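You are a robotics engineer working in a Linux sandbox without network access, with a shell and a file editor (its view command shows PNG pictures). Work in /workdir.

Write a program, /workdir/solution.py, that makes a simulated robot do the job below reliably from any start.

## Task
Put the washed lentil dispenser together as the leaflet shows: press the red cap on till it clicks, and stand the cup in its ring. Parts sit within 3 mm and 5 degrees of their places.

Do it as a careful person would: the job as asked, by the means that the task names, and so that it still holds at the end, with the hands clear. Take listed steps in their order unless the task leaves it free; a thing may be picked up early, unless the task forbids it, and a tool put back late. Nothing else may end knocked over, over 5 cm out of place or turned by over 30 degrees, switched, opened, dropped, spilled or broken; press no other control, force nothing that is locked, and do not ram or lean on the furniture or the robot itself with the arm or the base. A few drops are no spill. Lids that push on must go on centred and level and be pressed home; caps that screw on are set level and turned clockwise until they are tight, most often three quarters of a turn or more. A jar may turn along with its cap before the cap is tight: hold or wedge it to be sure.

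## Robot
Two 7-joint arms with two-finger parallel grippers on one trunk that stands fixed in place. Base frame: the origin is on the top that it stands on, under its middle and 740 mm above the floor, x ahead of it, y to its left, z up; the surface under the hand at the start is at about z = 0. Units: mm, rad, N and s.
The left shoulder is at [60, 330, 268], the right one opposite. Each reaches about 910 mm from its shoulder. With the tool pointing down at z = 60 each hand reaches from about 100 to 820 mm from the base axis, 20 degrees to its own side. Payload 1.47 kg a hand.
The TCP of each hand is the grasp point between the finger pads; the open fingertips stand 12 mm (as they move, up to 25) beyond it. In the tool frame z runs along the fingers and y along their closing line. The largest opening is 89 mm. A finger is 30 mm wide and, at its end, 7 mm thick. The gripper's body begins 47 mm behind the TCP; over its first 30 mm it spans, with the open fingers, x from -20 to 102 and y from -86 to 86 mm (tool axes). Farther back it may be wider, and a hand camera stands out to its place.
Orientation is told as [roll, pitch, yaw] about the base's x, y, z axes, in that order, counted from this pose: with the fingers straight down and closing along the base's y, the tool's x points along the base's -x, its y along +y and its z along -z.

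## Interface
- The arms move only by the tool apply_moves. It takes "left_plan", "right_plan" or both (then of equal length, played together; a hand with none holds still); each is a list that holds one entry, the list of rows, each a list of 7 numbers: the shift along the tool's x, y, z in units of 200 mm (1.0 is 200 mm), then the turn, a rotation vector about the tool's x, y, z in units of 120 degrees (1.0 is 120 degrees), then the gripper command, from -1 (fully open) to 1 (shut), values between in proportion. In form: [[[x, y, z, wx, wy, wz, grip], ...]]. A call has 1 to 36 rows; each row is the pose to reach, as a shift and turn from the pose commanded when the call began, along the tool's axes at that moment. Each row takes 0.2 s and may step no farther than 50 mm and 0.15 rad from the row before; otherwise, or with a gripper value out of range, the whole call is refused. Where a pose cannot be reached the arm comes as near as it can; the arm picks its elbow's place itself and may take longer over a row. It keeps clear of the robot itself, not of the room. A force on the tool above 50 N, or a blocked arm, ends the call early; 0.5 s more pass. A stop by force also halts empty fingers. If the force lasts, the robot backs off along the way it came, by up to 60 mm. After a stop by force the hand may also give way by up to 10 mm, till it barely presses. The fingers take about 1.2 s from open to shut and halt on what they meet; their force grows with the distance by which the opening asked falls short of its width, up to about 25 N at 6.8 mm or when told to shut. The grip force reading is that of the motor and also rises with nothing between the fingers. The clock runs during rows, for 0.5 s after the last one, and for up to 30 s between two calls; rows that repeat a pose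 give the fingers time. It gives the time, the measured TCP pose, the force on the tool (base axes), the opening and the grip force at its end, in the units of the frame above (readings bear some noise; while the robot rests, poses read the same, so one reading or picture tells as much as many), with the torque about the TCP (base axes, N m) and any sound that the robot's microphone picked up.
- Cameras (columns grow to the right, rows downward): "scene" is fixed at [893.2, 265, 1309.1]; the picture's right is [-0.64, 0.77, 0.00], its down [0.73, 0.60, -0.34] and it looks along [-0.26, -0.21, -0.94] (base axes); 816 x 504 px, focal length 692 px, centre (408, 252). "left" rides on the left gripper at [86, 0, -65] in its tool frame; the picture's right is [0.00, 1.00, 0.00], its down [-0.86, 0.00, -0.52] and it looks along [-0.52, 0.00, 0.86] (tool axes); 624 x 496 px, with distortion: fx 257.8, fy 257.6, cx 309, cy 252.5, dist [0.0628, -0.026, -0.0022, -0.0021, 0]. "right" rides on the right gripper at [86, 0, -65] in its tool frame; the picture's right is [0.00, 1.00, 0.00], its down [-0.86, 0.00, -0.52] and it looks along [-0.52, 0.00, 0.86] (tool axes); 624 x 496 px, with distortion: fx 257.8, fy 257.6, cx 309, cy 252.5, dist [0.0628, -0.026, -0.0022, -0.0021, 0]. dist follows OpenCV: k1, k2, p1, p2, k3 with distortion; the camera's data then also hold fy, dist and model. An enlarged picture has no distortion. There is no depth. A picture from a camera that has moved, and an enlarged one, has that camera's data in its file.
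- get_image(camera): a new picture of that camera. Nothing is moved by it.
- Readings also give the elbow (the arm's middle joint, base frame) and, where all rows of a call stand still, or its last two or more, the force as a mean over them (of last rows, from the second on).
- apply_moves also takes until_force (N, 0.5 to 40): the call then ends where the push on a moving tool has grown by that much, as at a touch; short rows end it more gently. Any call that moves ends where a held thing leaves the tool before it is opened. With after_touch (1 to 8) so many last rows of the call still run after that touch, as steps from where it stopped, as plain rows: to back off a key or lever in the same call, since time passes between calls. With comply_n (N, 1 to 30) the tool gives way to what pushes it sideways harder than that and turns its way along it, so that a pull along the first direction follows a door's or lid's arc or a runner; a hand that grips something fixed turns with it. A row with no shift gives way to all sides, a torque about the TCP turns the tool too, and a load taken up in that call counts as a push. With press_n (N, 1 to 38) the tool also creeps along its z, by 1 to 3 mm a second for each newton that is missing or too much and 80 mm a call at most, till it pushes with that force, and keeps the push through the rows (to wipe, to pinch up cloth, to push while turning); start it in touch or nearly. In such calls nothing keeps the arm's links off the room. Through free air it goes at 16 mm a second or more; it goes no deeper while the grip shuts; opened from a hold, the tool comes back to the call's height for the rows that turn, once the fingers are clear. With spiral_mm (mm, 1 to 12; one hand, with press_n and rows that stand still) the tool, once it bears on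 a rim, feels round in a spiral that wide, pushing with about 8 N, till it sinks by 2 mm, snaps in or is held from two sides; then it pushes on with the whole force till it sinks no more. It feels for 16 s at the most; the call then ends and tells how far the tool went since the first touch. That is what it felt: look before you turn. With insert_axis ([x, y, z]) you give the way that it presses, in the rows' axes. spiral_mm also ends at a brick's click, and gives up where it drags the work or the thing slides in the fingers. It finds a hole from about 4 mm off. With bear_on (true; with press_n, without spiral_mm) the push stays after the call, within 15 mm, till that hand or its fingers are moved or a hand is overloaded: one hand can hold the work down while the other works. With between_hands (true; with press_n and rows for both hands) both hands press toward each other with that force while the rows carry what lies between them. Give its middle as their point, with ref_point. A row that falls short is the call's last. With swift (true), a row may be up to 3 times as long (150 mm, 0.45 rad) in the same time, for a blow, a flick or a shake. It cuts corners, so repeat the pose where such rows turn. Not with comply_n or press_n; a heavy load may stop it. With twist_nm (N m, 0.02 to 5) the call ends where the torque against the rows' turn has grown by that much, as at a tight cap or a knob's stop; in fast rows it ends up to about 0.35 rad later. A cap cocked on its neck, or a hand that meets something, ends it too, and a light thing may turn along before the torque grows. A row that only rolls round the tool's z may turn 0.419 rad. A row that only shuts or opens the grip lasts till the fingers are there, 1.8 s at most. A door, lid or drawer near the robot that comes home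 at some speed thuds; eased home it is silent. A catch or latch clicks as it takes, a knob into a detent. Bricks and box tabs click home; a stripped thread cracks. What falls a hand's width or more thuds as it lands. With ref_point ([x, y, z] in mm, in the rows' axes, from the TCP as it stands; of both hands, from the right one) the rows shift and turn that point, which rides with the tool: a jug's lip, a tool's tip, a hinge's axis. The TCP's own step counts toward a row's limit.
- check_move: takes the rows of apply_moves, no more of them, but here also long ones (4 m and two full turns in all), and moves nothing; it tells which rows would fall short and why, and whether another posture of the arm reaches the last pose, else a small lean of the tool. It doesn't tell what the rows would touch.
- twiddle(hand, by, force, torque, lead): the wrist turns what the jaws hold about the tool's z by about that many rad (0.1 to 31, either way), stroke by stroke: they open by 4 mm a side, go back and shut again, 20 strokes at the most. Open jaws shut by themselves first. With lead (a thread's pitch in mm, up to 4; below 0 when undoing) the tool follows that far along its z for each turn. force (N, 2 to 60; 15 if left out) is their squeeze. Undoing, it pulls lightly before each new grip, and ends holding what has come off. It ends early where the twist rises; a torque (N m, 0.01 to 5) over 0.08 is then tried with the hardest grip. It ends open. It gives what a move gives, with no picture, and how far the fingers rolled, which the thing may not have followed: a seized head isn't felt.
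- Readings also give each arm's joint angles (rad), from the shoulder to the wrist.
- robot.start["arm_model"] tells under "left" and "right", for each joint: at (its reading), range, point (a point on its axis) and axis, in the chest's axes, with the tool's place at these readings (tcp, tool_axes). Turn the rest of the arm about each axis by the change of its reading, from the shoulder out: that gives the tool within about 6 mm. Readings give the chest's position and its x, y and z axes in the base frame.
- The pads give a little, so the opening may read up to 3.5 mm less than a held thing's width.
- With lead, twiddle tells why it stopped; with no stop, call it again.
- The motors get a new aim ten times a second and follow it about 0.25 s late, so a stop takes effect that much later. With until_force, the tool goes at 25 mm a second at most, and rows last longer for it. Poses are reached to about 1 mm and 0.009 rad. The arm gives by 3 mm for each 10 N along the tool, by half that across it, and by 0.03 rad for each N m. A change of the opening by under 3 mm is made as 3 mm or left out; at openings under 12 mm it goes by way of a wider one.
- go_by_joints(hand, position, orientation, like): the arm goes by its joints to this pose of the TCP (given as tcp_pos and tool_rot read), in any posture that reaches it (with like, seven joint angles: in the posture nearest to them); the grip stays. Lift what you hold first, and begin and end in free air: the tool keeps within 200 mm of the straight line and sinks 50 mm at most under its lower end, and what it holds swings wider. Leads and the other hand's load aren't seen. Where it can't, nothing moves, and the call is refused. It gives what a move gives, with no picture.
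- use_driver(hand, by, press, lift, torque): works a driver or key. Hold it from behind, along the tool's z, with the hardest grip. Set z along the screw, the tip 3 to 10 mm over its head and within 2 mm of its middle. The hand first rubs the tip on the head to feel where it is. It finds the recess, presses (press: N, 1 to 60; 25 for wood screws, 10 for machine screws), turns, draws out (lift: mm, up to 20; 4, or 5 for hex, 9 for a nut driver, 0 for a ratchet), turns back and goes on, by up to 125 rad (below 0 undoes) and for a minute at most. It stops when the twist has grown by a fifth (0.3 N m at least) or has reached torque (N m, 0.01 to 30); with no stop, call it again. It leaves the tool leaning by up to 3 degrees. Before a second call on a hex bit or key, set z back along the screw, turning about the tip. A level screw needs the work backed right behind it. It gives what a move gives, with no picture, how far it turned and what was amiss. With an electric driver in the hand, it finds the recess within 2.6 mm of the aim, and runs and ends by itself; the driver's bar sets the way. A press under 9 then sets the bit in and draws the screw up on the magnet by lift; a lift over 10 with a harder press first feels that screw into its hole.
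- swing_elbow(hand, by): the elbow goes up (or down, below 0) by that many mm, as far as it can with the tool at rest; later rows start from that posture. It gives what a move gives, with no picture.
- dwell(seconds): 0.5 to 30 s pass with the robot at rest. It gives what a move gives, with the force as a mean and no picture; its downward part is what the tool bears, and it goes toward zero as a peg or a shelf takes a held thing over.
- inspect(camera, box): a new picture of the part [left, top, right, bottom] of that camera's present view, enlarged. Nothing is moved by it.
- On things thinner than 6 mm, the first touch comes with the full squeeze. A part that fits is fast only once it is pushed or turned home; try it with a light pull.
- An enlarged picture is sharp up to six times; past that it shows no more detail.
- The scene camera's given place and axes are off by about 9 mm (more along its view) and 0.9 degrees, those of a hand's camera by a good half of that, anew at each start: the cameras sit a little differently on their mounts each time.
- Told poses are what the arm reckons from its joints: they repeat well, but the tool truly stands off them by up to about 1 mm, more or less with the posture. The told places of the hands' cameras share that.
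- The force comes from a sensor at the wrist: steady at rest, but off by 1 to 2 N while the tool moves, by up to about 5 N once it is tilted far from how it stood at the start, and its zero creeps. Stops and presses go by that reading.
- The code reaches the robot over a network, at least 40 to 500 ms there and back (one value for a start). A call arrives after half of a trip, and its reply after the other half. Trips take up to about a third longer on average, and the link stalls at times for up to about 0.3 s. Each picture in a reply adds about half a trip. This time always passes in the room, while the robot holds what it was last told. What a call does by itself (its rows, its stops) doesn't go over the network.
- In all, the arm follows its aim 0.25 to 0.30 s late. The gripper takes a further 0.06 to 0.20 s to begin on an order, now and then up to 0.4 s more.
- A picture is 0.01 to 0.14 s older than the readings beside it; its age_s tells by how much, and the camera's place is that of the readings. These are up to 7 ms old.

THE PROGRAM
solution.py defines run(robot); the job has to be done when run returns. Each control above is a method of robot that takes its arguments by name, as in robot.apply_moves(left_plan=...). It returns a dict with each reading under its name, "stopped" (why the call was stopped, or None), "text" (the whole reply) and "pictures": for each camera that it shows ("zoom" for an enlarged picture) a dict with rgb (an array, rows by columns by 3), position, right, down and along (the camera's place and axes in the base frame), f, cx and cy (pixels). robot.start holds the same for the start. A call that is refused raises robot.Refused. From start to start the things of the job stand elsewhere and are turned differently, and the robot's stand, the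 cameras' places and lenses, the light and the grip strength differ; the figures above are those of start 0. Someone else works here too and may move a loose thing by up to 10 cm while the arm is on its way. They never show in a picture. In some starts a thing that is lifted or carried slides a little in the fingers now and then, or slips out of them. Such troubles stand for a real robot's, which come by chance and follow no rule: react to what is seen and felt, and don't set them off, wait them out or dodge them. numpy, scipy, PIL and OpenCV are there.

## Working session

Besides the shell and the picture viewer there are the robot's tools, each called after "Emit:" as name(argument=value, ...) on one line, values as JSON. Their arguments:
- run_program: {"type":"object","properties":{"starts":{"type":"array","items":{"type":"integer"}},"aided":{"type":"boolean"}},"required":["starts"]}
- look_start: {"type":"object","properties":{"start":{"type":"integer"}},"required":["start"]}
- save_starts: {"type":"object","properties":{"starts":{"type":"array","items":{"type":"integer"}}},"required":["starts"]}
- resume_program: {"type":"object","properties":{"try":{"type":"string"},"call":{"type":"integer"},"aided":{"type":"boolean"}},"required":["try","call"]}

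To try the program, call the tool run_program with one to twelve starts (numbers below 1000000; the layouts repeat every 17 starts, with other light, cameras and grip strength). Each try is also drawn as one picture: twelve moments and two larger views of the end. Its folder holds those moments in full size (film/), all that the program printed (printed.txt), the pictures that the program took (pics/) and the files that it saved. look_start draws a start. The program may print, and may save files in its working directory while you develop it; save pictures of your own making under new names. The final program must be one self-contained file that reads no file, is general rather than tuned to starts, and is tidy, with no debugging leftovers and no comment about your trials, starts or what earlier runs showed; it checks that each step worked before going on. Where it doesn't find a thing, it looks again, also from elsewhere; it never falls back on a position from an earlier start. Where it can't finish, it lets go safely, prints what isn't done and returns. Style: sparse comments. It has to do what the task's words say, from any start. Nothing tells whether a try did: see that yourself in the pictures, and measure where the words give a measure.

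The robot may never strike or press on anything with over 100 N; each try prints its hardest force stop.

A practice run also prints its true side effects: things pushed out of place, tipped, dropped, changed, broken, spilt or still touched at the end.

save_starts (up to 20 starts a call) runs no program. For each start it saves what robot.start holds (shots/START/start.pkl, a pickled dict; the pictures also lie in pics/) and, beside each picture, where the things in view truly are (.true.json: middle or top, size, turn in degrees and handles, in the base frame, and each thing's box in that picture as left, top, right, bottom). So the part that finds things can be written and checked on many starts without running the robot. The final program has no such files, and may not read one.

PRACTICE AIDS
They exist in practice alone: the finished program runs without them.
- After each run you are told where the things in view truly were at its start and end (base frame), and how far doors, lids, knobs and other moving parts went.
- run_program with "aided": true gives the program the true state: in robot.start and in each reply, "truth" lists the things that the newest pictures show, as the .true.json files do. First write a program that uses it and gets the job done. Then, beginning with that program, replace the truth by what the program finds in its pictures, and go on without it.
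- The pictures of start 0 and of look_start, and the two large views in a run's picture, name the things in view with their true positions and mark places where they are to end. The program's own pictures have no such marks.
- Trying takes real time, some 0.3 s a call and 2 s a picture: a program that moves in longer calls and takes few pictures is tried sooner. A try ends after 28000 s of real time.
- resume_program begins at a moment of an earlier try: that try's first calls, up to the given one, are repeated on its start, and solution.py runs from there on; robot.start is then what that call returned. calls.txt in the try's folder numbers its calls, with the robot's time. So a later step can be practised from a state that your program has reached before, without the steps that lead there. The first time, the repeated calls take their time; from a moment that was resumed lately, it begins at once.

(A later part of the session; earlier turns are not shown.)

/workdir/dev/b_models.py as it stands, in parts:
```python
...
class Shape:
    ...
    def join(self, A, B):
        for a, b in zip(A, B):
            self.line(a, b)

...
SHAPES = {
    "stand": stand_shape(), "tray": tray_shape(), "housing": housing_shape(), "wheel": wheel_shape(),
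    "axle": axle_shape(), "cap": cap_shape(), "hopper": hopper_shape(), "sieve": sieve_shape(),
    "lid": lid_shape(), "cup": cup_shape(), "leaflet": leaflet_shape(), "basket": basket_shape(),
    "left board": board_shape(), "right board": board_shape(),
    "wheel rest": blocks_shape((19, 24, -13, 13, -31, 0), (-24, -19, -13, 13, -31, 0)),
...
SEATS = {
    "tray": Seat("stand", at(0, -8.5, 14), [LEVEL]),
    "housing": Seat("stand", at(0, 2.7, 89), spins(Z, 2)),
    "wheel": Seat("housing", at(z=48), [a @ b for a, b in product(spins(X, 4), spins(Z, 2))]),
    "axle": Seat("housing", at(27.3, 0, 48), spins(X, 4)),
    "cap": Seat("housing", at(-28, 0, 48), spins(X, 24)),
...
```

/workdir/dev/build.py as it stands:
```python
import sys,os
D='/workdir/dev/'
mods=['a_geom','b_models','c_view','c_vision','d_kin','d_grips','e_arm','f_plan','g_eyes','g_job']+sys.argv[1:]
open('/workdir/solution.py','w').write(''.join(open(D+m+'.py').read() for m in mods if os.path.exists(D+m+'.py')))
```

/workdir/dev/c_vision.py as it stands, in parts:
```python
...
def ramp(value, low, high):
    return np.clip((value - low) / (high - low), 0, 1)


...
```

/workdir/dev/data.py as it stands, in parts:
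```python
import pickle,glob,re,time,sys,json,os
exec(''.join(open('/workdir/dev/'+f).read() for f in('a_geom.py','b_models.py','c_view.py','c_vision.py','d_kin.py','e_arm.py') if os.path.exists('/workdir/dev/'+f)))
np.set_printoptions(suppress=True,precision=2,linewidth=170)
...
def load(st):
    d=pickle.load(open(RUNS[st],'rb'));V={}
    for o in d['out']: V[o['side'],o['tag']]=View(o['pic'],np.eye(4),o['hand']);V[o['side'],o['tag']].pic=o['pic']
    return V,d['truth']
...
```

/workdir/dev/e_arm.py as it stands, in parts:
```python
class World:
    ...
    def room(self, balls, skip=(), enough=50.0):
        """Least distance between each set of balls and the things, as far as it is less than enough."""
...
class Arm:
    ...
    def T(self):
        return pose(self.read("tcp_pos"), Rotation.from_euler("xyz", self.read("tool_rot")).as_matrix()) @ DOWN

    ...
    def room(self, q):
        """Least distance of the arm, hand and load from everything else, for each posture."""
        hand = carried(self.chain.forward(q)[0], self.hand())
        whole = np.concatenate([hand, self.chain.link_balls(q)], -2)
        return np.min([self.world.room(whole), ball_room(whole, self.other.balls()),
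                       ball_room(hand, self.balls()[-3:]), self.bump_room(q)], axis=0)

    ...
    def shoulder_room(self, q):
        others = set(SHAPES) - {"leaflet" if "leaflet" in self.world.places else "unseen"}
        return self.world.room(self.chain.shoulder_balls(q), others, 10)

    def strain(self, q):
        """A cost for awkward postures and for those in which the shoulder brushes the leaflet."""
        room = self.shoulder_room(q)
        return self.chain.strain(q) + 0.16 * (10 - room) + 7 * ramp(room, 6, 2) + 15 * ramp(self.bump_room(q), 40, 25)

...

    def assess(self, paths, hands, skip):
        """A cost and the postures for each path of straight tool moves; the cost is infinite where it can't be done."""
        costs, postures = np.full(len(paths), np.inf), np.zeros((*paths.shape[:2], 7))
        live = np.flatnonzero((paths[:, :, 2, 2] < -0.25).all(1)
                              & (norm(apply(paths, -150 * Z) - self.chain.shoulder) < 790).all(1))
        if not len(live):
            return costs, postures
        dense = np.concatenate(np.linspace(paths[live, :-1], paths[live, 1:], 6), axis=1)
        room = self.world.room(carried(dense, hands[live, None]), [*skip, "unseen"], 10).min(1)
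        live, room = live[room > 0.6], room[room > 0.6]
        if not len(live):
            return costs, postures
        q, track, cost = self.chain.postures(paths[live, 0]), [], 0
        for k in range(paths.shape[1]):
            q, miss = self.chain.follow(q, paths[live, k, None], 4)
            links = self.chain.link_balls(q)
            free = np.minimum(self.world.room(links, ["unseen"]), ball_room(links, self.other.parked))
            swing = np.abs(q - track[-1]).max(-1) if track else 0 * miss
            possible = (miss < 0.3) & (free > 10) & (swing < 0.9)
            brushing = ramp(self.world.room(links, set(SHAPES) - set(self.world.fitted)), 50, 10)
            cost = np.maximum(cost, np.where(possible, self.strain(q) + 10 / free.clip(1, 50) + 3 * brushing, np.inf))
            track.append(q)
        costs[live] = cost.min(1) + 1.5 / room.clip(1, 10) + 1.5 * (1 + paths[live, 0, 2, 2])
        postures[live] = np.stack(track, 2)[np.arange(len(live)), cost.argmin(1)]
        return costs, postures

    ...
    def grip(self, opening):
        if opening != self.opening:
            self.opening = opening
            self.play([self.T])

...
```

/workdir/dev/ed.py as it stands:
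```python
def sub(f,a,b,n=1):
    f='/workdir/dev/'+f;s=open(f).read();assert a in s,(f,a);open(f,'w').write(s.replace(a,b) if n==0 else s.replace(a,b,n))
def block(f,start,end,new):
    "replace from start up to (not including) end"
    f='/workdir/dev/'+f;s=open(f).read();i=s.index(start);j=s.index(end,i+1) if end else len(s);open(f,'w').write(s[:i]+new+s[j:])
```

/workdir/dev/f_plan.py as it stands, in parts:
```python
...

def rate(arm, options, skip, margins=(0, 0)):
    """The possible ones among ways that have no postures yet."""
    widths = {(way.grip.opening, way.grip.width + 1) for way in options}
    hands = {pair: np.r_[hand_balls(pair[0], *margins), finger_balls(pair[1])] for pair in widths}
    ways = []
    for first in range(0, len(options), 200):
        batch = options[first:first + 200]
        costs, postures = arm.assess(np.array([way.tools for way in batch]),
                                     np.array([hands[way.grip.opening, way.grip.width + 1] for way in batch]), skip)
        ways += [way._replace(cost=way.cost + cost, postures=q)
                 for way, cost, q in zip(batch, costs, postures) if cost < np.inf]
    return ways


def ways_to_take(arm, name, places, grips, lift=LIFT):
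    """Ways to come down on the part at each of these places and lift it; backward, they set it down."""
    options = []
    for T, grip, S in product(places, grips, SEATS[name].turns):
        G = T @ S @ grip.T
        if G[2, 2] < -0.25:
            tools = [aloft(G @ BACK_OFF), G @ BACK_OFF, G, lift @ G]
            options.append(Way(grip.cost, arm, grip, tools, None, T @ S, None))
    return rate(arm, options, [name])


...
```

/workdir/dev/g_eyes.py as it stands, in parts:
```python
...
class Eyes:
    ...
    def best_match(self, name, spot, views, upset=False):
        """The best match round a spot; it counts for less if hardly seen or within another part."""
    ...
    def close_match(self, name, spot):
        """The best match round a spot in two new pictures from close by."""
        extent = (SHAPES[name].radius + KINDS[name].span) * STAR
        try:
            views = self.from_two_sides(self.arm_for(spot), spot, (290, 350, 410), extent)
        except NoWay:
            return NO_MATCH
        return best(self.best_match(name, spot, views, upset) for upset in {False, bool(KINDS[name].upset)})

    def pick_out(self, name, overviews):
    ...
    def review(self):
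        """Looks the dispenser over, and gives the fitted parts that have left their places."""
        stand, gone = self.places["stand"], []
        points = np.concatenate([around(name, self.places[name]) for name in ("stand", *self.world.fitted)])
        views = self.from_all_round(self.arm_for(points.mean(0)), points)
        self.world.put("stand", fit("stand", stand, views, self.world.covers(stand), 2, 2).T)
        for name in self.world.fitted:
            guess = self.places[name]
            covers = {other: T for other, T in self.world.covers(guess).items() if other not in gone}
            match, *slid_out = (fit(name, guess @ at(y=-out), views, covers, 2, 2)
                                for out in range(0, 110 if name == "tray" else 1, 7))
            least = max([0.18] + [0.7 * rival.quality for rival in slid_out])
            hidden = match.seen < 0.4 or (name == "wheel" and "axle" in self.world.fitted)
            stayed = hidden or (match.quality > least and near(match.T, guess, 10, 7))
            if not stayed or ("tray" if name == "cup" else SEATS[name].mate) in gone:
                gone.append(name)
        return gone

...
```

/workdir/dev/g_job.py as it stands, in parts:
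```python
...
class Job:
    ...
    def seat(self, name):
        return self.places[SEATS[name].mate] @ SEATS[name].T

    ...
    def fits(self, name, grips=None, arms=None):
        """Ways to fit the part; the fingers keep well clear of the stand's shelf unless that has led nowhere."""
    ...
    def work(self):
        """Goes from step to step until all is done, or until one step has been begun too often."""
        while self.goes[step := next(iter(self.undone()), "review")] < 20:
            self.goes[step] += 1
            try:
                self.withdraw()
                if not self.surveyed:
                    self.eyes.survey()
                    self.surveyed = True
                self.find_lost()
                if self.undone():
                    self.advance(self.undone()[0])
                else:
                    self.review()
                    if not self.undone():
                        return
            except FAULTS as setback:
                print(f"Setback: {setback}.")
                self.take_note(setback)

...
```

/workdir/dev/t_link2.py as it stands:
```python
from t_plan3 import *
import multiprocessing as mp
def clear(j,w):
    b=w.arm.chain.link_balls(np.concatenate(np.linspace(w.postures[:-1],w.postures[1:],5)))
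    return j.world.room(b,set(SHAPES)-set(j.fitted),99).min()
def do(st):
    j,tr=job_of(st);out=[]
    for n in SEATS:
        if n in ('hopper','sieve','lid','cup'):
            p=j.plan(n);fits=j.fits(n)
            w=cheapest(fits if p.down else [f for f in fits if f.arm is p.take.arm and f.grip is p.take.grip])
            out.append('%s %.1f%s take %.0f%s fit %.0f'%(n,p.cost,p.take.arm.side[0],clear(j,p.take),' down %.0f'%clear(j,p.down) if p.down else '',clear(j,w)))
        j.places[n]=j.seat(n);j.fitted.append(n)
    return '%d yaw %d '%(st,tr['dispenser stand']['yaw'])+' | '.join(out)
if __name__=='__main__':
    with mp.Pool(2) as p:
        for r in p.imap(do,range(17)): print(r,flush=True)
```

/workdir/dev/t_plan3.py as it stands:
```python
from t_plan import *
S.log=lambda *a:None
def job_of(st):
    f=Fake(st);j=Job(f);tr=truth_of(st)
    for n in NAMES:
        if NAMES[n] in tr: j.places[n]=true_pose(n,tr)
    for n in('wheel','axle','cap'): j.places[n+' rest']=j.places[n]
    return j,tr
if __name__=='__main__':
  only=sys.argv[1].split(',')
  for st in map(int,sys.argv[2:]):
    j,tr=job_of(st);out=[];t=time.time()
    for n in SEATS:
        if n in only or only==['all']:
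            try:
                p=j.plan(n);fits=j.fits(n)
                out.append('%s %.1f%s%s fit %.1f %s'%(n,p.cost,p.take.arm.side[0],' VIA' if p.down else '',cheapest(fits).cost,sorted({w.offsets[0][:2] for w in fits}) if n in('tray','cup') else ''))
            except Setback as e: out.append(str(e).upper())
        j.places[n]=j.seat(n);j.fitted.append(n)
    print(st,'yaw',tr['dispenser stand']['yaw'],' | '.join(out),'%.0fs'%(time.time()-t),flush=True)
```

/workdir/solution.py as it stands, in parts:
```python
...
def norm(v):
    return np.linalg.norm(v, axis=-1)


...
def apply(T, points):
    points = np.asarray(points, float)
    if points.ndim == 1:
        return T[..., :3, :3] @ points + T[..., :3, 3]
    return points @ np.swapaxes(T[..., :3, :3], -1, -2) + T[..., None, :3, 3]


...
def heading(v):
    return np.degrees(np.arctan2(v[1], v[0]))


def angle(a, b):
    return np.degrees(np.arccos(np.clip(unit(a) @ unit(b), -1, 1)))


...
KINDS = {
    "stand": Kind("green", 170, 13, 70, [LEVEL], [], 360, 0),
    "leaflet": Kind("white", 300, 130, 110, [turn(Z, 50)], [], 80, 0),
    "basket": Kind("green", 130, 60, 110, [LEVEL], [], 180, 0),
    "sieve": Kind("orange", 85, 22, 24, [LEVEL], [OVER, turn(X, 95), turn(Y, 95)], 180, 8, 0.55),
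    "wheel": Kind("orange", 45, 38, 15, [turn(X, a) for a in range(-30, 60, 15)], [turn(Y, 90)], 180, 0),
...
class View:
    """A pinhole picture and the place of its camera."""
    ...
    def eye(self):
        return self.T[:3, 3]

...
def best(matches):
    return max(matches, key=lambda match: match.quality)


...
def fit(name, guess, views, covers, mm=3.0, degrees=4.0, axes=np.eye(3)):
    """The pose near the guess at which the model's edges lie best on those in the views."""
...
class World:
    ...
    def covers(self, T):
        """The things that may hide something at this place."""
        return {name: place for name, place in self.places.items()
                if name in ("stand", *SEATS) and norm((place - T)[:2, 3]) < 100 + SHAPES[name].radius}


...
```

```bash
cd /workdir/dev; pkill -f t_link2.py; cat d_grips.py | sed -n 1,200p; cat > t_link3.py <<'E'
from t_plan3 import *
import multiprocessing as mp
from t_link2 import clear
real=S.ramp
def do(st):
    j,tr=job_of(st);out=[]
    for n in list(SEATS)[:-1]: j.places[n]=j.seat(n);j.fitted.append(n)
    for on in (0,1):
        S.ramp=real if on else (lambda v,a,b: real(v,a,b)*((a,b)!=(50,10)))
        w=min(j.fits('cup'),key=lambda w:w.cost+w.grip.cost)
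        out.append('%s %.1f+%.1f %s z%s blind %d off %s clr %.0f sh %.0f'%(w.arm.side[0],w.cost,w.grip.cost,w.grip.T[:3,3].round(),w.grip.T[:3,2].round(1),w.grip.blind,w.offsets[0],clear(j,w),w.arm.shoulder_room(w.postures).min()))
    return '%d '%st+'\n   '.join(out)
if __name__=='__main__':
    with mp.Pool(2) as p:
        for r in p.imap(do,range(17)): print(r,flush=True)
E
time python t_link3.py
```

```text
# ---------------------------------------------------------------- grips

Grip = namedtuple("Grip", "T width opening cost blind")
BACK_OFF = at(z=-85)
CAMERA = (86, 0, -65)


def share_in_sight(name, T, width):
    eye = apply(T, CAMERA)
    points, _, visible = SHAPES[name].outline(eye)
    return (visible & ~behind(carried(T, jaw_balls(width)), points, eye)).mean()


def pinches(name, centre, closing, approach, width, reaches, leans, slides=(0,), play=18, cost=0.0):
    """Grips round one closing line: the deepest one for each lean and slide that clears the part itself."""
    found, opening = [], min(width + play, OPEN)
    balls = np.concatenate([hand_balls(width + 3)] + [hand_balls(opening) - (0, 0, back, 0) for back in (0, 12, 30)])
    for lean, slide, flip in product(leans, slides, (1, -1)):
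        z = rot(closing * np.radians(lean)) @ approach
        x = np.cross(closing, z)
        for k, reach in enumerate(reaches):
            T = pose(centre + x * slide + z * (reach - fingertip(width)), np.array([flip * x, flip * closing, z]).T)
            if (SHAPES[name].distance(apply(T, balls[:, :3])) > balls[:, 3] + 0.8).all():
                blind = share_in_sight(name, T, width) < 0.16
                extra = 0.25 * k + abs(lean) / 60 + abs(slide) / 40 + 3 * blind
                found.append(Grip(T, width, opening, cost + extra, blind))
                break
    return found


def all_grips():
    def across(axis, degrees):
        return rot(axis * np.radians(degrees))

    leans, all_round = range(-30, 31, 10), range(-180, 180, 22)
    grips = {
        "tray": pinches("tray", (0, -50.2, 16), X, -Z, 31.5, (4.5, 2), (-10, 0, 10, 20, 30), (-7, 0)),
        "housing": pinches("housing", (0, 0, 68), X, -Z, 54, (12,), leans)
        + pinches("housing", (0, 0, 68), Y, -Z, 70, (12,), leans, cost=0.3),
        "wheel": pinches("wheel", (0, 0, 21), Y, -Z, 2.6, (9, 6), (0, -8, 8), play=14)
        + pinches("wheel", (0, 0, 19), Y, -Z, 2.6, (6, 3), (-90, -65, -45, 45, 65, 90), play=14, cost=1)
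        + pinches("wheel", (0, 0, 0), X, -Z, 46, (7,), (0, 22, 45, 68), cost=2),
        "axle": [],
        "cap": pinches("cap", (-9, 0, 0), Y, -Z, 22, (2.3,), (0,), (8.5,), play=14, cost=0.6)
        + pinches("cap", (-10, 0, 0), Y, -Z, 22, (7,), (0, -10, -20), (8, 10), play=14)
        + pinches("cap", (-9, 0, 0), Y, -Z, 22, (5, 2), all_round, (-10, 0, 10), play=14, cost=2)
        + pinches("cap", (-5, 0, 0), Y, -Z, 22, (2,), (40, 45, 50), play=14, cost=2.5)
        + pinches("cap", (-9, 0, 0), X, -Z, 18, (6,), (0,), play=14, cost=0.5),
        "hopper": pinches("hopper", (40.6, 0, 80), X, -Z, 2.7, (12, 8), range(-60, 61, 15))
        + pinches("hopper", (0, 40.6, 80), Y, -Z, 2.7, (12, 8), range(-60, 61, 15)),
        "sieve": pinches("sieve", (39.6, 0, 16), X, -Z, 8.8, (6, 3), leans, play=14)
        + pinches("sieve", (0, 39.6, 16), Y, -Z, 8.8, (6, 3), leans, play=14),
        "lid": [],
        "cup": pinches("cup", (0, -60, 39), X, -Z, 4.5, (9,), range(-30, 76, 15))
        + pinches("cup", (0, -68, 41), X, -Z, 4.5, (5,), range(15, 36, 5), cost=0.3)
        + pinches("cup", (0, -75, 39), X, -Z, 4.5, (14,), range(10, 21, 5), cost=0.3),
    }
    for closing, width in ((X, 54), (Y, 70)):
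        grips["housing"] += pinches("housing", (0, 0, 47), closing, -Z, width, (8, 0, -8), all_round, cost=1.5)
    for roll in range(-30, 46, 15):
        R = across(X, roll)
        grips["axle"] += pinches("axle", (11, 0, 0), R @ Y, -R @ Z, 38, (8, 5), (0,), (-6,), cost=abs(roll) / 60)
        grips["axle"] += pinches("axle", (11, 0, 0), R @ Y, -R @ Z, 38, (5,), (-10, 10, 20, 30), (-7, -10), cost=0.3)
        grips["axle"] += pinches("axle", (11, 0, 0), R @ Y, -R @ Z, 38, (6,), (60, 90, -45), cost=1.5)
        grips["lid"] += pinches("lid", (0, 0, 21), across(Z, roll) @ X, -Z, 24, (8, 5, 2), leans)
    for yaw in range(0, 180, 30):
        for height in (34, 14):
            grips["cup"] += pinches("cup", (0, 0, height), across(Z, yaw) @ X, -Z, 50, (8,), all_round, cost=0.8)
    return {name: wide + [grip._replace(opening=grip.width + 7, cost=grip.cost + 1) for grip in wide if grip.cost < 1]
            for name, wide in grips.items()}
0 l 1.8+0.5 [  0. -68.  53.] z[ 0.   0.5 -0.9] blind 0 off (90, 0, 130) clr 38 sh 10
   l 1.9+0.5 [  0. -68.  53.] z[ 0.   0.5 -0.9] blind 0 off (90, 0, 130) clr 51 sh 10
1 l 1.7+0.5 [  0. -68.  53.] z[ 0.   0.5 -0.9] blind 0 off (90, 0, 130) clr 41 sh 10
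   l 1.6+0.8 [  0. -78.  58.] z[ 0.   0.5 -0.9] blind 0 off (90, 0, 130) clr 52 sh 10
2 r 1.8+0.5 [  0. -68.  53.] z[ 0.   0.5 -0.9] blind 0 off (-75, -35, 130) clr 35 sh 10
   r 1.7+0.9 [  0. -79.  57.] z[ 0.   0.6 -0.8] blind 0 off (-75, -35, 130) clr 62 sh 10
3 l 1.7+0.5 [  0. -68.  53.] z[ 0.   0.5 -0.9] blind 0 off (75, -35, 130) clr 70 sh 10
   l 1.7+0.5 [  0. -68.  53.] z[ 0.   0.5 -0.9] blind 0 off (75, -35, 130) clr 70 sh 10
4 r 2.7+3.6 [  0. -79.  49.] z[ 0.   0.3 -0.9] blind 1 off (-90, 0, 130) clr 11 sh 10
   r 5.2+3.6 [  0. -79.  49.] z[ 0.   0.3 -0.9] blind 1 off (-90, 0, 130) clr 14 sh 5
5 l 2.6+3.6 [  0. -79.  49.] z[ 0.   0.3 -0.9] blind 1 off (75, -35, 130) clr 15 sh 10
   l 5.2+3.6 [  0. -79.  49.] z[ 0.   0.3 -0.9] blind 1 off (75, -35, 130) clr 15 sh 10
6 r 1.7+0.5 [  0. -68.  53.] z[ 0.   0.5 -0.9] blind 0 off (-90, 0, 130) clr 40 sh 10
   r 1.6+0.8 [  0. -78.  58.] z[ 0.   0.5 -0.9] blind 0 off (-90, 0, 130) clr 52 sh 10
7 r 1.7+0.5 [  0. -68.  53.] z[ 0.   0.5 -0.9] blind 0 off (90, 0, 130) clr 47 sh 10
   r 1.8+0.5 [  0. -68.  53.] z[ 0.   0.5 -0.9] blind 0 off (90, 0, 130) clr 55 sh 10
8 r 1.7+0.5 [  0. -68.  53.] z[ 0.   0.5 -0.9] blind 0 off (-90, 0, 130) clr 48 sh 10
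   r 1.8+0.5 [  0. -68.  53.] z[ 0.   0.5 -0.9] blind 0 off (-75, -35, 130) clr 48 sh 10
9 r 1.7+0.7 [  0. -76.  59.] z[ 0.   0.4 -0.9] blind 0 off (-75, -35, 130) clr 27 sh 10
   r 3.4+0.7 [  0. -76.  59.] z[ 0.   0.4 -0.9] blind 0 off (-75, -35, 130) clr 29 sh 8
10 r 1.7+0.5 [  0. -68.  53.] z[ 0.   0.5 -0.9] blind 0 off (-90, 0, 130) clr 55 sh 10
   r 1.7+0.5 [  0. -68.  53.] z[ 0.   0.5 -0.9] blind 0 off (-90, 0, 130) clr 55 sh 10
11 r 1.7+0.5 [  0. -68.  53.] z[ 0.   0.5 -0.9] blind 0 off (90, 0, 130) clr 43 sh 10
   r 1.6+0.8 [  0. -78.  58.] z[ 0.   0.5 -0.9] blind 0 off (90, 0, 130) clr 54 sh 10
12 r 1.6+0.7 [  0. -76.  59.] z[ 0.   0.4 -0.9] blind 0 off (-75, -35, 130) clr 36 sh 10
   r 2.3+0.7 [  0. -76.  59.] z[ 0.   0.4 -0.9] blind 0 off (-90, 0, 130) clr 42 sh 7
13 l 1.8+0.5 [  0. -68.  53.] z[ 0.   0.5 -0.9] blind 0 off (-75, -35, 130) clr 59 sh 10
   l 1.8+0.5 [  0. -68.  53.] z[ 0.   0.5 -0.9] blind 0 off (-75, -35, 130) clr 59 sh 10
14 r 1.7+0.5 [  0. -68.  53.] z[ 0.   0.5 -0.9] blind 0 off (-75, -35, 130) clr 41 sh 10
   r 1.8+0.5 [  0. -68.  53.] z[ 0.   0.5 -0.9] blind 0 off (-75, -35, 130) clr 55 sh 10
15 r 1.7+0.5 [  0. -68.  53.] z[ 0.   0.5 -0.9] blind 0 off (90, 0, 130) clr 63 sh 10
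   r 1.7+0.5 [  0. -68.  53.] z[ 0.   0.5 -0.9] blind 0 off (90, 0, 130) clr 63 sh 10
16 l 1.8+0.5 [  0. -68.  53.] z[ 0.   0.5 -0.9] blind 0 off (-90, 0, 130) clr 63 sh 10
   l 1.8+0.5 [  0. -68.  53.] z[ 0.   0.5 -0.9] blind 0 off (-90, 0, 130) clr 63 sh 10
real	9m9.165s
user	17m43.030s
sys	0m15.228s
```

```bash
cd /workdir/dev; cat > _e.py <<'E'
from ed import *
sub('e_arm.py','''    def assess(self, paths, hands, skip):''','''    def assess(self, paths, hands, skip, wariness):''')
sub('e_arm.py','''            brushing = ramp(self.world.room(links, set(SHAPES) - set(self.world.fitted)), 50, 10)
            cost = np.maximum(cost, np.where(possible, self.strain(q) + 10 / free.clip(1, 50) + 3 * brushing, np.inf))
''','''            by_dispenser = wariness * ramp(self.world.room(links, set(SHAPES) - set(self.world.fitted)), 50, 10)
            cost = np.maximum(cost, np.where(possible, self.strain(q) + 10 / free.clip(1, 50) + by_dispenser, np.inf))
''')
sub('f_plan.py','def rate(arm, options, skip, margins=(0, 0)):','def rate(arm, options, skip, margins=(0, 0), wariness=0):')
sub('f_plan.py','''        costs, postures = arm.assess(np.array([way.tools for way in batch]),
                                     np.array([hands[way.grip.opening, way.grip.width + 1] for way in batch]), skip)
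''','''        balls = np.array([hands[way.grip.opening, way.grip.width + 1] for way in batch])
        costs, postures = arm.assess(np.array([way.tools for way in batch]), balls, skip, wariness)
''')
sub('f_plan.py','''    return rate(arm, options, [name])
''','''    return rate(arm, options, [name], wariness=3)
''')
E
python _e.py; cp resume.pkl resume_132_721.pkl; cp ../runs/054_start132/state0558.pkl resume.pkl; python build.py x_log; sed -n 1275,1296p ../runs/054_start132/calls.txt
```

```text
1275 1822.5 s go_by_joints
1276 1823.6 s dwell
1277 1823.7 s inspect
1278 1825.5 s go_by_joints
1279 1827.0 s go_by_joints
1280 1828.1 s dwell
1281 1828.2 s inspect
1282 1831.8 s go_by_joints
1283 1834.3 s go_by_joints
1284 1835.4 s dwell
1285 1835.5 s inspect
1286 1837.8 s go_by_joints
1287 1839.8 s go_by_joints
1288 1840.9 s dwell
1289 1841.0 s inspect
1290 1843.4 s go_by_joints
1291 1844.4 s dwell
1292 1844.5 s inspect
1293 1847.9 s go_by_joints
1294 1849.0 s dwell
1295 1849.0 s inspect
1296 1856.9 s go_by_joints
```

Emit:
resume_program(try="054_start132", call=1281)

```text
start 132: the program ran to its end; ended at 5029 s after 2502 calls; force stops 0; side effects: none; picture: runs/055_start132/film.png
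truly, at the start (base frame, mm): dispenser stand middle [439.0, 47.0, 52.0], turned -160.0 degrees; drip tray middle [628.0, -20.0, 11.0], turned -118.0 degrees; wheel housing middle [462.0, 232.0, 49.0], turned 93.0 degrees; paddle wheel middle [458.0, 331.0, 39.0], turned 3.0 degrees; knob axle middle [543.0, 313.0, 28.0], turned 93.0 degrees; lentil hopper middle [468.0, -362.0, 55.0], turned 11.0 degrees; stone sieve middle [403.0, -214.0, 20.0], turned 91.0 degrees; hopper lid middle [602.0, -292.0, 24.0], turned -68.0 degrees; portion cup middle [650.0, 347.0, 34.0], turned -114.0 degrees; axle cap middle [592.0, 229.0, 20.0], turned -177.0 degrees; wheel board middle [528.0, 315.0, 20.0], turned 93.0 degrees; dispenser leaflet middle [205.0, -23.0, 133.0], turned 88.0 degrees; hopper board middle [525.0, -260.0, 5.0], turned 90.0 degrees
truly, at the end (base frame, mm): dispenser stand middle [439.0, 47.0, 52.0], turned -160.0 degrees; drip tray middle [436.0, 55.0, 25.0], turned -160.0 degrees; wheel housing middle [440.0, 44.0, 129.0], turned 19.0 degrees; paddle wheel middle [440.0, 44.0, 137.0], turned 109.0 degrees; knob axle middle [435.0, 42.0, 136.0], turned 108.0 degrees; lentil hopper middle [440.0, 44.0, 205.0], turned 19.0 degrees; stone sieve middle [439.0, 52.0, 254.0], turned -163.0 degrees; hopper lid middle [441.0, 47.0, 273.0], turned 107.0 degrees; portion cup middle [334.0, -98.0, 18.0], turned -88.0 degrees; axle cap middle [475.0, 56.0, 136.0], turned 107.0 degrees; teal t-shirt middle [287.0, -554.0, 40.0], its own corners (two of the hem, then the upper outer ends) [[226.0, -580.0, 5.0], [277.0, -533.0, 5.0], [393.0, -566.0, 5.0], [311.0, -594.0, 5.0]], the middle of its top edge [302.0, -573.0, 83.0], 17% lying open; clothes basket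 middle [305.0, -542.0, 45.0], turned 90.0 degrees; wheel board middle [527.0, 315.0, 20.0], turned 93.0 degrees; hopper board middle [525.0, -260.0, 5.0], turned 90.0 degrees
160 7 Setback: the lid is nowhere to be seen.
292 7 Setback: the lid is not where it should be.
418 7 Setback: the lid is not where it should be.
533 7 Setback: the lid is nowhere to be seen.
663 7 Setback: the lid is not where it should be.
774 7 Setback: the lid is nowhere to be seen.
888 7 Setback: the lid is nowhere to be seen.
1003 7 Setback: the lid is nowhere to be seen.
1134 7 Setback: the lid is not where it should be.
1264 7 Setback: the lid is not where it should be.
1381 7 Setback: the lid is nowhere to be seen.
1511 7 Setback: the lid is not where it should be.
1627 7 Setback: the lid is nowhere to be seen.
1755 7 Setback: the lid is not where it should be.
1882 7 Setback: the lid is not where it should be.
2008 7 Setback: the lid is not where it should be.
2140 7 Setback: the lid is not where it should be.
2256 7 Setback: the lid is nowhere to be seen.
2371 7 Setback: the lid is nowhere to be seen.
2499 7 Setback: the lid is not where it should be.
2500 7 Not fitted: lid, cup.
calls 2500 clock 5029.2 cpu 670
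```

```bash
cd /workdir/dev; awk '$1+0<=300' ../runs/055_start132/log.txt | cut -c1-150 | grep -v "move" | head -70; sed -n 1,200p c_vision.py | grep -n "def best_match" -A 40
```

```text
23 match cup [430.7  67.8  43.4]  2 q 0.48 seen 0.11 
23 match cup [430.7  67.8  43.4] upset 2 q 0.28 seen 0.69 
38 match cup [ 332. -116.   35.]  3 q 0.28 seen 2.30 
38 match cup [312. -60.  35.]  4 q 0.27 seen 2.88 
47 match cup [ 332. -116.   35.]  2 q 0.19 seen 1.54 
47 match cup [ 332. -116.   35.] upset 2 q 0.46 seen 1.18 
55 match lid [438.4  42.7 263.2]  2 q 0.73 seen 0.03 
55 match lid [438.4  42.7 263.2] upset 2 q 0.50 seen 0.13 
69 match lid [472. 280.  15.]  3 q 0.18 seen 1.33 
69 match lid [584. 300.  15.]  3 q 0.13 seen 1.70 
69 match lid [604. -20.  15.]  3 q 0.06 seen 1.60 
77 match lid [472. 280.  15.]  2 q 0.07 seen 1.14 
77 match lid [472. 280.  15.] upset 2 q 0.08 seen 0.60 
85 match lid [584. 300.  15.]  2 q 0.06 seen 1.14 
85 match lid [584. 300.  15.] upset 2 q 0.14 seen 0.69 
94 match lid [604. -20.  15.]  2 q 0.04 seen 1.19 
94 match lid [604. -20.  15.] upset 2 q 0.04 seen 0.64 
136 match lid [624. 352.  15.]  1 q 0.18 seen 0.49 
136 match lid [516. 324.  15.]  3 q 0.09 seen 1.35 
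136 match lid [644.  20.  15.]  2 q 0.11 seen 1.06 
144 match lid [624. 352.  15.]  2 q 0.10 seen 1.10 
144 match lid [624. 352.  15.] upset 2 q 0.12 seen 0.69 
152 match lid [516. 324.  15.]  2 q 0.09 seen 1.05 
152 match lid [516. 324.  15.] upset 2 q 0.10 seen 0.60 
160 match lid [644.  20.  15.]  2 q 0.06 seen 1.10 
160 match lid [644.  20.  15.] upset 2 q 0.12 seen 0.64 
160 PRINT Setback: the lid is nowhere to be seen.
169 match lid [438.4  42.7 263.2]  2 q 0.81 seen 0.13 
169 match lid [438.4  42.7 263.2] upset 2 q 0.49 seen 0.09 
183 match lid [472. 276.  15.]  3 q 0.14 seen 1.54 
183 match lid [580. 300.  15.]  3 q 0.15 seen 1.70 
183 match lid [604. -20.  15.]  3 q 0.06 seen 1.61 
192 match lid [472. 276.  15.]  2 q 0.07 seen 1.15 
192 match lid [472. 276.  15.] upset 2 q 0.08 seen 0.69 
200 match lid [580. 300.  15.]  2 q 0.05 seen 1.14 
200 match lid [580. 300.  15.] upset 2 q 0.10 seen 0.69 
210 match lid [604. -20.  15.]  2 q 0.04 seen 1.14 
210 match lid [604. -20.  15.] upset 2 q 0.06 seen 0.64 
224 match lid [332. -12.  15.]  3 q 0.26 seen 0.95 
232 match lid [332. -12.  15.]  2 q 0.13 seen 1.11 
232 match lid [332. -12.  15.] upset 2 q 0.27 seen 0.57 
260 match lid [624. 352.  15.]  1 q 0.17 seen 0.50 
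260 match lid [516. 320.  15.]  3 q 0.08 seen 1.45 
260 match lid [644.  20.  15.]  2 q 0.11 seen 1.06 
269 match lid [624. 352.  15.]  2 q 0.11 seen 1.14 
269 match lid [624. 352.  15.] upset 2 q 0.12 seen 0.69 
277 match lid [516. 320.  15.]  2 q 0.10 seen 1.19 
277 match lid [516. 320.  15.] upset 2 q 0.10 seen 0.55 
285 match lid [644.  20.  15.]  2 q 0.09 seen 1.10 
285 match lid [644.  20.  15.] upset 2 q 0.13 seen 0.60 
285 PLAN lid 1.0 right cost 1.0 grip [ 0.  -2.9 37.7] z [ 0.   0.2 -1. ] lean 15 DOWN None
292 see lid  q 0.18 seen 0.52 v1 d 4,-1.3,3.1|1.4,1.2,-0.3 
292 PRINT Setback: the lid is not where it should be.
299 match lid [346.6 -25.1  21.6]  2 q 0.17 seen 1.06 
299 match lid [346.6 -25.1  21.6] upset 2 q 0.21 seen 0.62 
```

View /workdir/runs/055_start132/film.png

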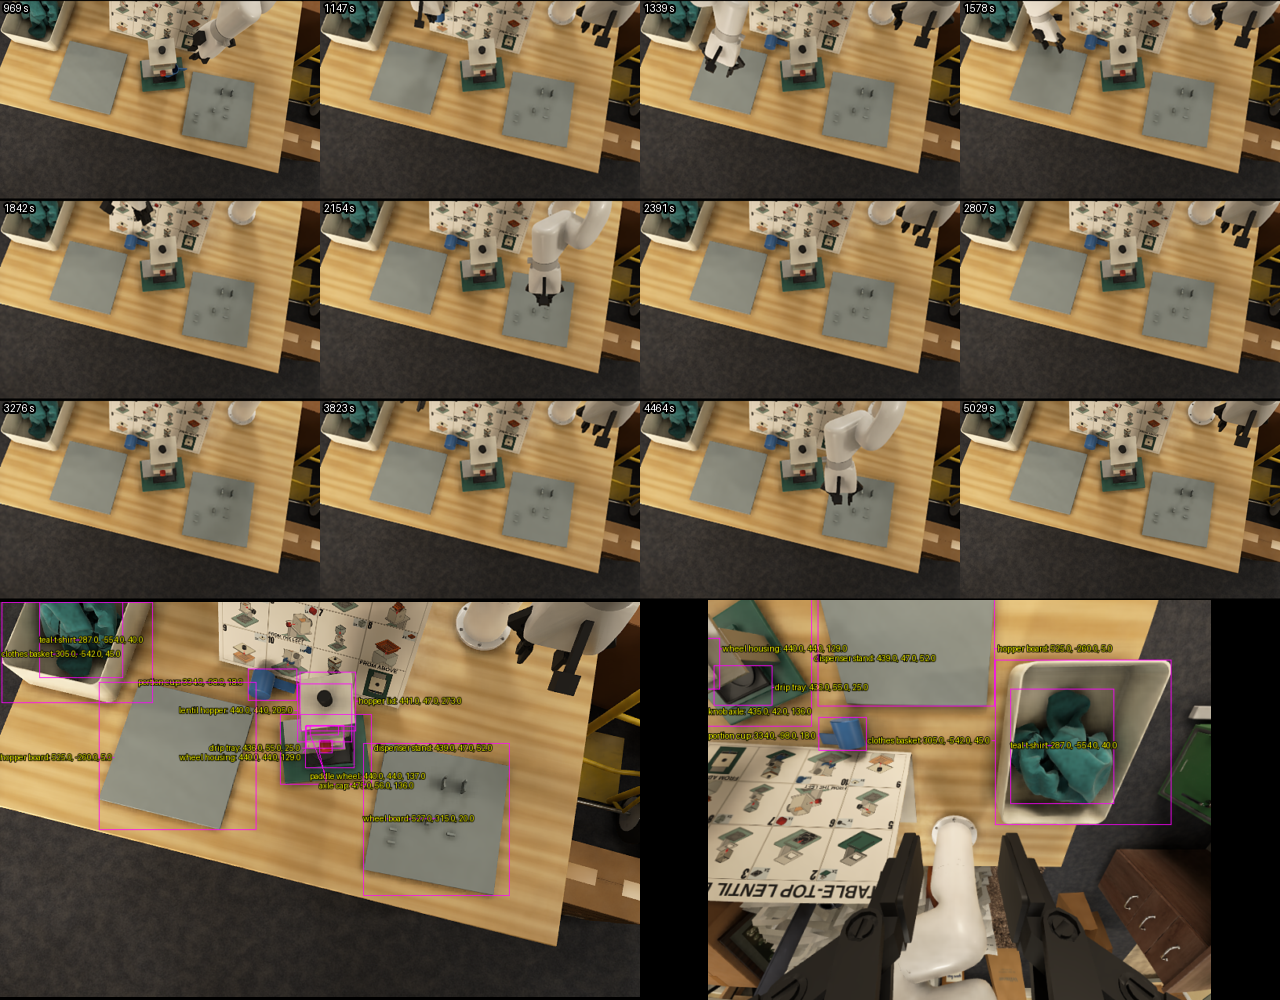

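```bash
cd /workdir/dev; grep -n "^def \|^class " c_vision.py c_view.py; sed -n '/^def fit/,/^def colour_spots/p' c_vision.py | head -170; sed -n '/^Kind/,/^}/p' c_vision.py b_models.py
```

```text
c_vision.py:74:def ramp(value, low, high):
c_vision.py:78:def lookup(image, pixels):
c_vision.py:88:def best(matches):
c_vision.py:92:def edge_rows(name, T, views, covers, reach):
c_vision.py:109:def fit(name, guess, views, covers, mm=3.0, degrees=4.0, axes=np.eye(3)):
c_vision.py:137:def sweep(name, poses, spot, span, views, count=5):
c_vision.py:169:def resting_poses(name, upset=False):
c_vision.py:184:def colour_spots(name, views, places, count=3):
c_vision.py:211:def best_match(name, spot, views, covers, upset=False):
c_vision.py:223:def mount_correction(views, matches):
c_view.py:5:def camera_pose(picture):
c_view.py:10:def behind(balls, points, eye):
c_view.py:17:class View:
def fit(name, guess, views, covers, mm=3.0, degrees=4.0, axes=np.eye(3)):
    """The pose near the guess at which the model's edges lie best on those in the views."""
    spread = np.r_[np.ones(3) * mm, np.radians(np.ones(3) * degrees)]
    frame = np.kron(np.eye(2), axes)
    prior = frame @ np.diag(spread ** -2) @ frame.T
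    wide = np.clip(1.5 * spread[:3].max() + spread[3:].max() * SHAPES[name].radius, 2.5, 25)
    T = guess
    for reach, starts in ((wide, 30), (max(2.5, wide / 3), 12), (2.0, 1)):
        rows = edge_rows(name, T, views, covers, reach)
        if not rows:
            return Match(guess, 0.0, 0, prior)
        offsets, weights, J, pixel = rows
        home, trust = difference(T, guess), np.minimum(1, 0.5 / pixel)
        steps = (RNG.normal(size=(starts, 6)) * spread * 0.7 * reach / wide) @ frame.T
        steps[0] = 0
        for width in np.geomspace(reach / 4, max(0.3, reach / 12), 8):
            misses = offsets - (steps @ J.T)[..., None]
            likely = weights * np.exp(-0.5 * (misses / np.maximum(width, 0.7 * pixel)[:, None]) ** 2)
            shares = likely / (likely.sum(-1, keepdims=True) + 0.15) * weights * trust[:, None]
            information = (J.T * shares.sum(-1)[:, None]) @ J
            pull = (shares * misses).sum(-1) @ J + (home - steps) @ prior
            steps = steps + np.linalg.solve(information + prior, pull[..., None])[..., 0]
        support = likely.max(-1) @ trust
        k = np.argmax(0.3 * support - 0.5 * (((steps - home) @ prior) * (steps - home)).sum(1))
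        T = nudged(T, steps[k])
    return Match(T, support[k] / trust.sum(), len(J) / len(SHAPES[name].samples), information[k])


def sweep(name, poses, spot, span, views, count=5):
    """The best few of these poses, each tried at all places round the spot."""
    shape = SHAPES[name]
    step = np.clip(shape.radius / 20, 1.2, 7)
    grid = np.arange(-span, span + step / 2, step)
    shifts = np.array([(x, y, 0) for x, y in product(grid, grid) if np.hypot(x, y) <= span])
    poses = at(*spot[:2]) @ poses
    middle = apply(poses, shape.centre).mean(0)
    scores = np.zeros((len(poses), len(shifts)), np.float32)
    for view in views:
        maps, corner, shrink = view.edge_maps(middle, shape.radius + span, step)
        points, along, visible = shape.outline(apply(inv(poses), view.eye), len(shape.samples) // 130 + 1)
        points, along = apply(poses, points), along @ np.swapaxes(poses[:, :3, :3], 1, 2)
        pixels = view.project(points)
        tangent = view.project(points + 0.1 * along) - pixels
        bins = np.round(np.arctan2(tangent[..., 0], -tangent[..., 1]) * 8 / np.pi).astype(int) % 8
        moves = np.round((view.project(middle + shifts) - view.project(middle)) * shrink).astype(int)
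        rim = np.abs(moves).max() + 1
        maps = np.pad(maps, ((0, 0), (2 * rim, 2 * rim), (2 * rim, 2 * rim)))
        _, height, width = maps.shape
        cells = np.clip((pixels - corner + 0.5) * shrink + 2 * rim, rim, (width - rim, height - rim)).astype(int)
        index = (bins * height + cells[..., 1]) * width + cells[..., 0]
        for k in range(len(poses)):
            scores[k] += maps.ravel()[index[k, visible[k], None] + moves @ (1, width)].mean(0)
    found = []
    for k in np.argsort(-scores.max(1))[:60]:
        T = pose(shifts[scores[k].argmax()]) @ poses[k]
        if len(found) < count and not any(near(T, other, 3 * step, 14) for other in found):
            found.append(T)
    return found


def resting_poses(name, upset=False):
    """Poses round the origin in which the thing can lie, level or tipped on a board's edge."""
    shape, kind = SHAPES[name], KINDS[name]
    attitudes = kind.upset if upset else kind.usual
    yaw_step = np.clip(350 / shape.radius, 2, 12)
    poses = []
    for attitude in attitudes:
        yaws = np.arange(0, 360 if upset else kind.yaws, yaw_step)
        for tip in [np.eye(4)] + [turn(rot(Z * k * np.pi / 2) @ X, kind.tip) for k in range(4 if kind.tip else 0)]:
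            T = tip @ attitude @ pose(-shape.centre)
            T = at(z=5 * (name in SEATS) - apply(T, shape.corners)[:, 2].min()) @ T
            poses += [turn(Z, yaw) @ T for yaw in yaws]
    return np.array(poses)


def colour_spots(name, views, places, count=3):
Kind = namedtuple("Kind", "colour patch height span usual upset yaws tip sure", defaults=[0.42])
LEVEL, OVER = np.eye(4), turn(X, 180)
KINDS = {
    "stand": Kind("green", 170, 13, 70, [LEVEL], [], 360, 0),
    "leaflet": Kind("white", 300, 130, 110, [turn(Z, 50)], [], 80, 0),
    "basket": Kind("green", 130, 60, 110, [LEVEL], [], 180, 0),
    "sieve": Kind("orange", 85, 22, 24, [LEVEL], [OVER, turn(X, 95), turn(Y, 95)], 180, 8, 0.55),
    "wheel": Kind("orange", 45, 38, 15, [turn(X, a) for a in range(-30, 60, 15)], [turn(Y, 90)], 180, 0),
    "cup": Kind("blue", 55, 35, 42, [LEVEL], [turn(Y, 90), turn(Y, -90), turn(X, -90), turn(X, 40), OVER], 360, 15),
    "cap": Kind("red", 20, 18, 10, [LEVEL], [turn(Y, 90), turn(Y, -90)], 360, 0),
    "tray": Kind("black", 90, 14, 26, [LEVEL], [], 360, 6),
    "lid": Kind("white", 90, 15, 30, [LEVEL], [turn(X, 155), turn(X + Y, 160)], 90, 8),
    "housing": Kind("white", 75, 70, 42, [LEVEL], [turn(X, 90), turn(Y, 90), OVER], 180, 8, 0.47),
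    "axle": Kind("black", 30, 30, 44, [LEVEL, turn(Y, -14)], [turn(Y, 90)], 360, 0),
    "hopper": Kind("clear", 85, 75, 40, [LEVEL], [turn(X, 90), turn(Y, 90), OVER], 180, 11, 0.33),
    "left board": Kind("grey", 270, 9, 70, [LEVEL], [], 180, 0, 0.3),
    "right board": Kind("grey", 270, 9, 70, [LEVEL], [], 180, 0, 0.3),
}
```

```bash
cd /workdir/dev; cat > _e.py <<'E'
from ed import *
sub('g_eyes.py','''        """The best match round a spot in two new pictures from close by."""
''','''        """The best match round a spot in two new pictures from close by; up on the dispenser none is sure."""
''')
sub('g_eyes.py','''        return best(self.best_match(name, spot, views, upset) for upset in {False, bool(KINDS[name].upset)})
''','''        matches = [self.best_match(name, spot, views, upset) for upset in {False, bool(KINDS[name].upset)}]
        if spot[2] > 100:
            match = fit(name, self.places[name], views, self.world.covers(self.places[name]), 6, 8)
            matches.append(match._replace(quality=min(match.quality, KINDS[name].sure - 0.06)))
        return best(matches)
''')
sub('g_eyes.py','''(name == "wheel" and "axle" in self.world.fitted)''','''{"wheel": "axle", "sieve": "lid"}.get(name) in self.world.fitted''')
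sub('g_job.py','''"review")] < 20:''','''"review")] < 16:''')
E
python _e.py; python build.py; cat > t_top.py <<'E'
from fake import *
from PIL import Image
import glob
ms=[];fh=open('/workdir/runs/055_start132/matches.pkl','rb')
while True:
    try: ms.append(pickle.load(fh))
    except EOFError: break
d=pickle.load(open('resume.pkl','rb'))
pics={}
for p in glob.glob('/workdir/runs/055_start132/pics/*_zoom.json'): pics[p]=json.load(open(p))
done=0
for m in ms:
    if m['name']=='lid' and m['spot'][2]>100 and not m['upset'] and done<2:
        done+=1;vs=[]
        for T,f,mid,hand in m['cams']:
            p=min(pics,key=lambda p:norm(np.array(pics[p]['position'])-T[:3,3])+abs(pics[p]['f']-f))
            j=dict(pics[p]);j['rgb']=np.array(Image.open(p[:-4]+'png').convert('RGB'));v=View(j,np.eye(4),hand);v.T=T;vs.append(v)
        for k in range(3):
            r=fit('lid',d['places']['lid'],vs,m['covers'],6,8)
            print(m['n'],'q %.2f seen %.2f'%(r.quality,r.seen),apply(r.T,SHAPES['lid'].centre),angle(r.T[:3,2],Z),heading(r.T[:3,0]))
E
python t_top.py; python t_unused.py | grep -v "name _"; awk 'length>120' ../solution.py
```

```text
[51, 55] q 0.52 seen 1.15 [439.7   46.72 272.65] 13.099659329321826 -163.43421874786293
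[51, 55] q 0.52 seen 1.15 [439.7   46.72 272.65] 13.099820108122124 -163.433866361295
[51, 55] q 0.52 seen 1.15 [439.7   46.72 272.65] 13.098313006332502 -163.43365572884704
[165, 169] q 0.57 seen 1.15 [439.79  46.91 273.15] 13.261037734823642 -163.37382138722492
[165, 169] q 0.57 seen 1.15 [439.79  46.91 273.15] 13.260444679498915 -163.37409429439808
[165, 169] q 0.57 seen 1.15 [439.79  46.91 273.15] 13.261047036943511 -163.37406314470468
```

```bash
cd /workdir/dev; cp ../solution.py final_v3.txt; python -m pyflakes ../solution.py 2>&1 | head; md5sum ../solution.py
```

```text
python3.13: No module named pyflakes
5041886e576c5bb920eafa27bdea5a19  ../solution.py
```

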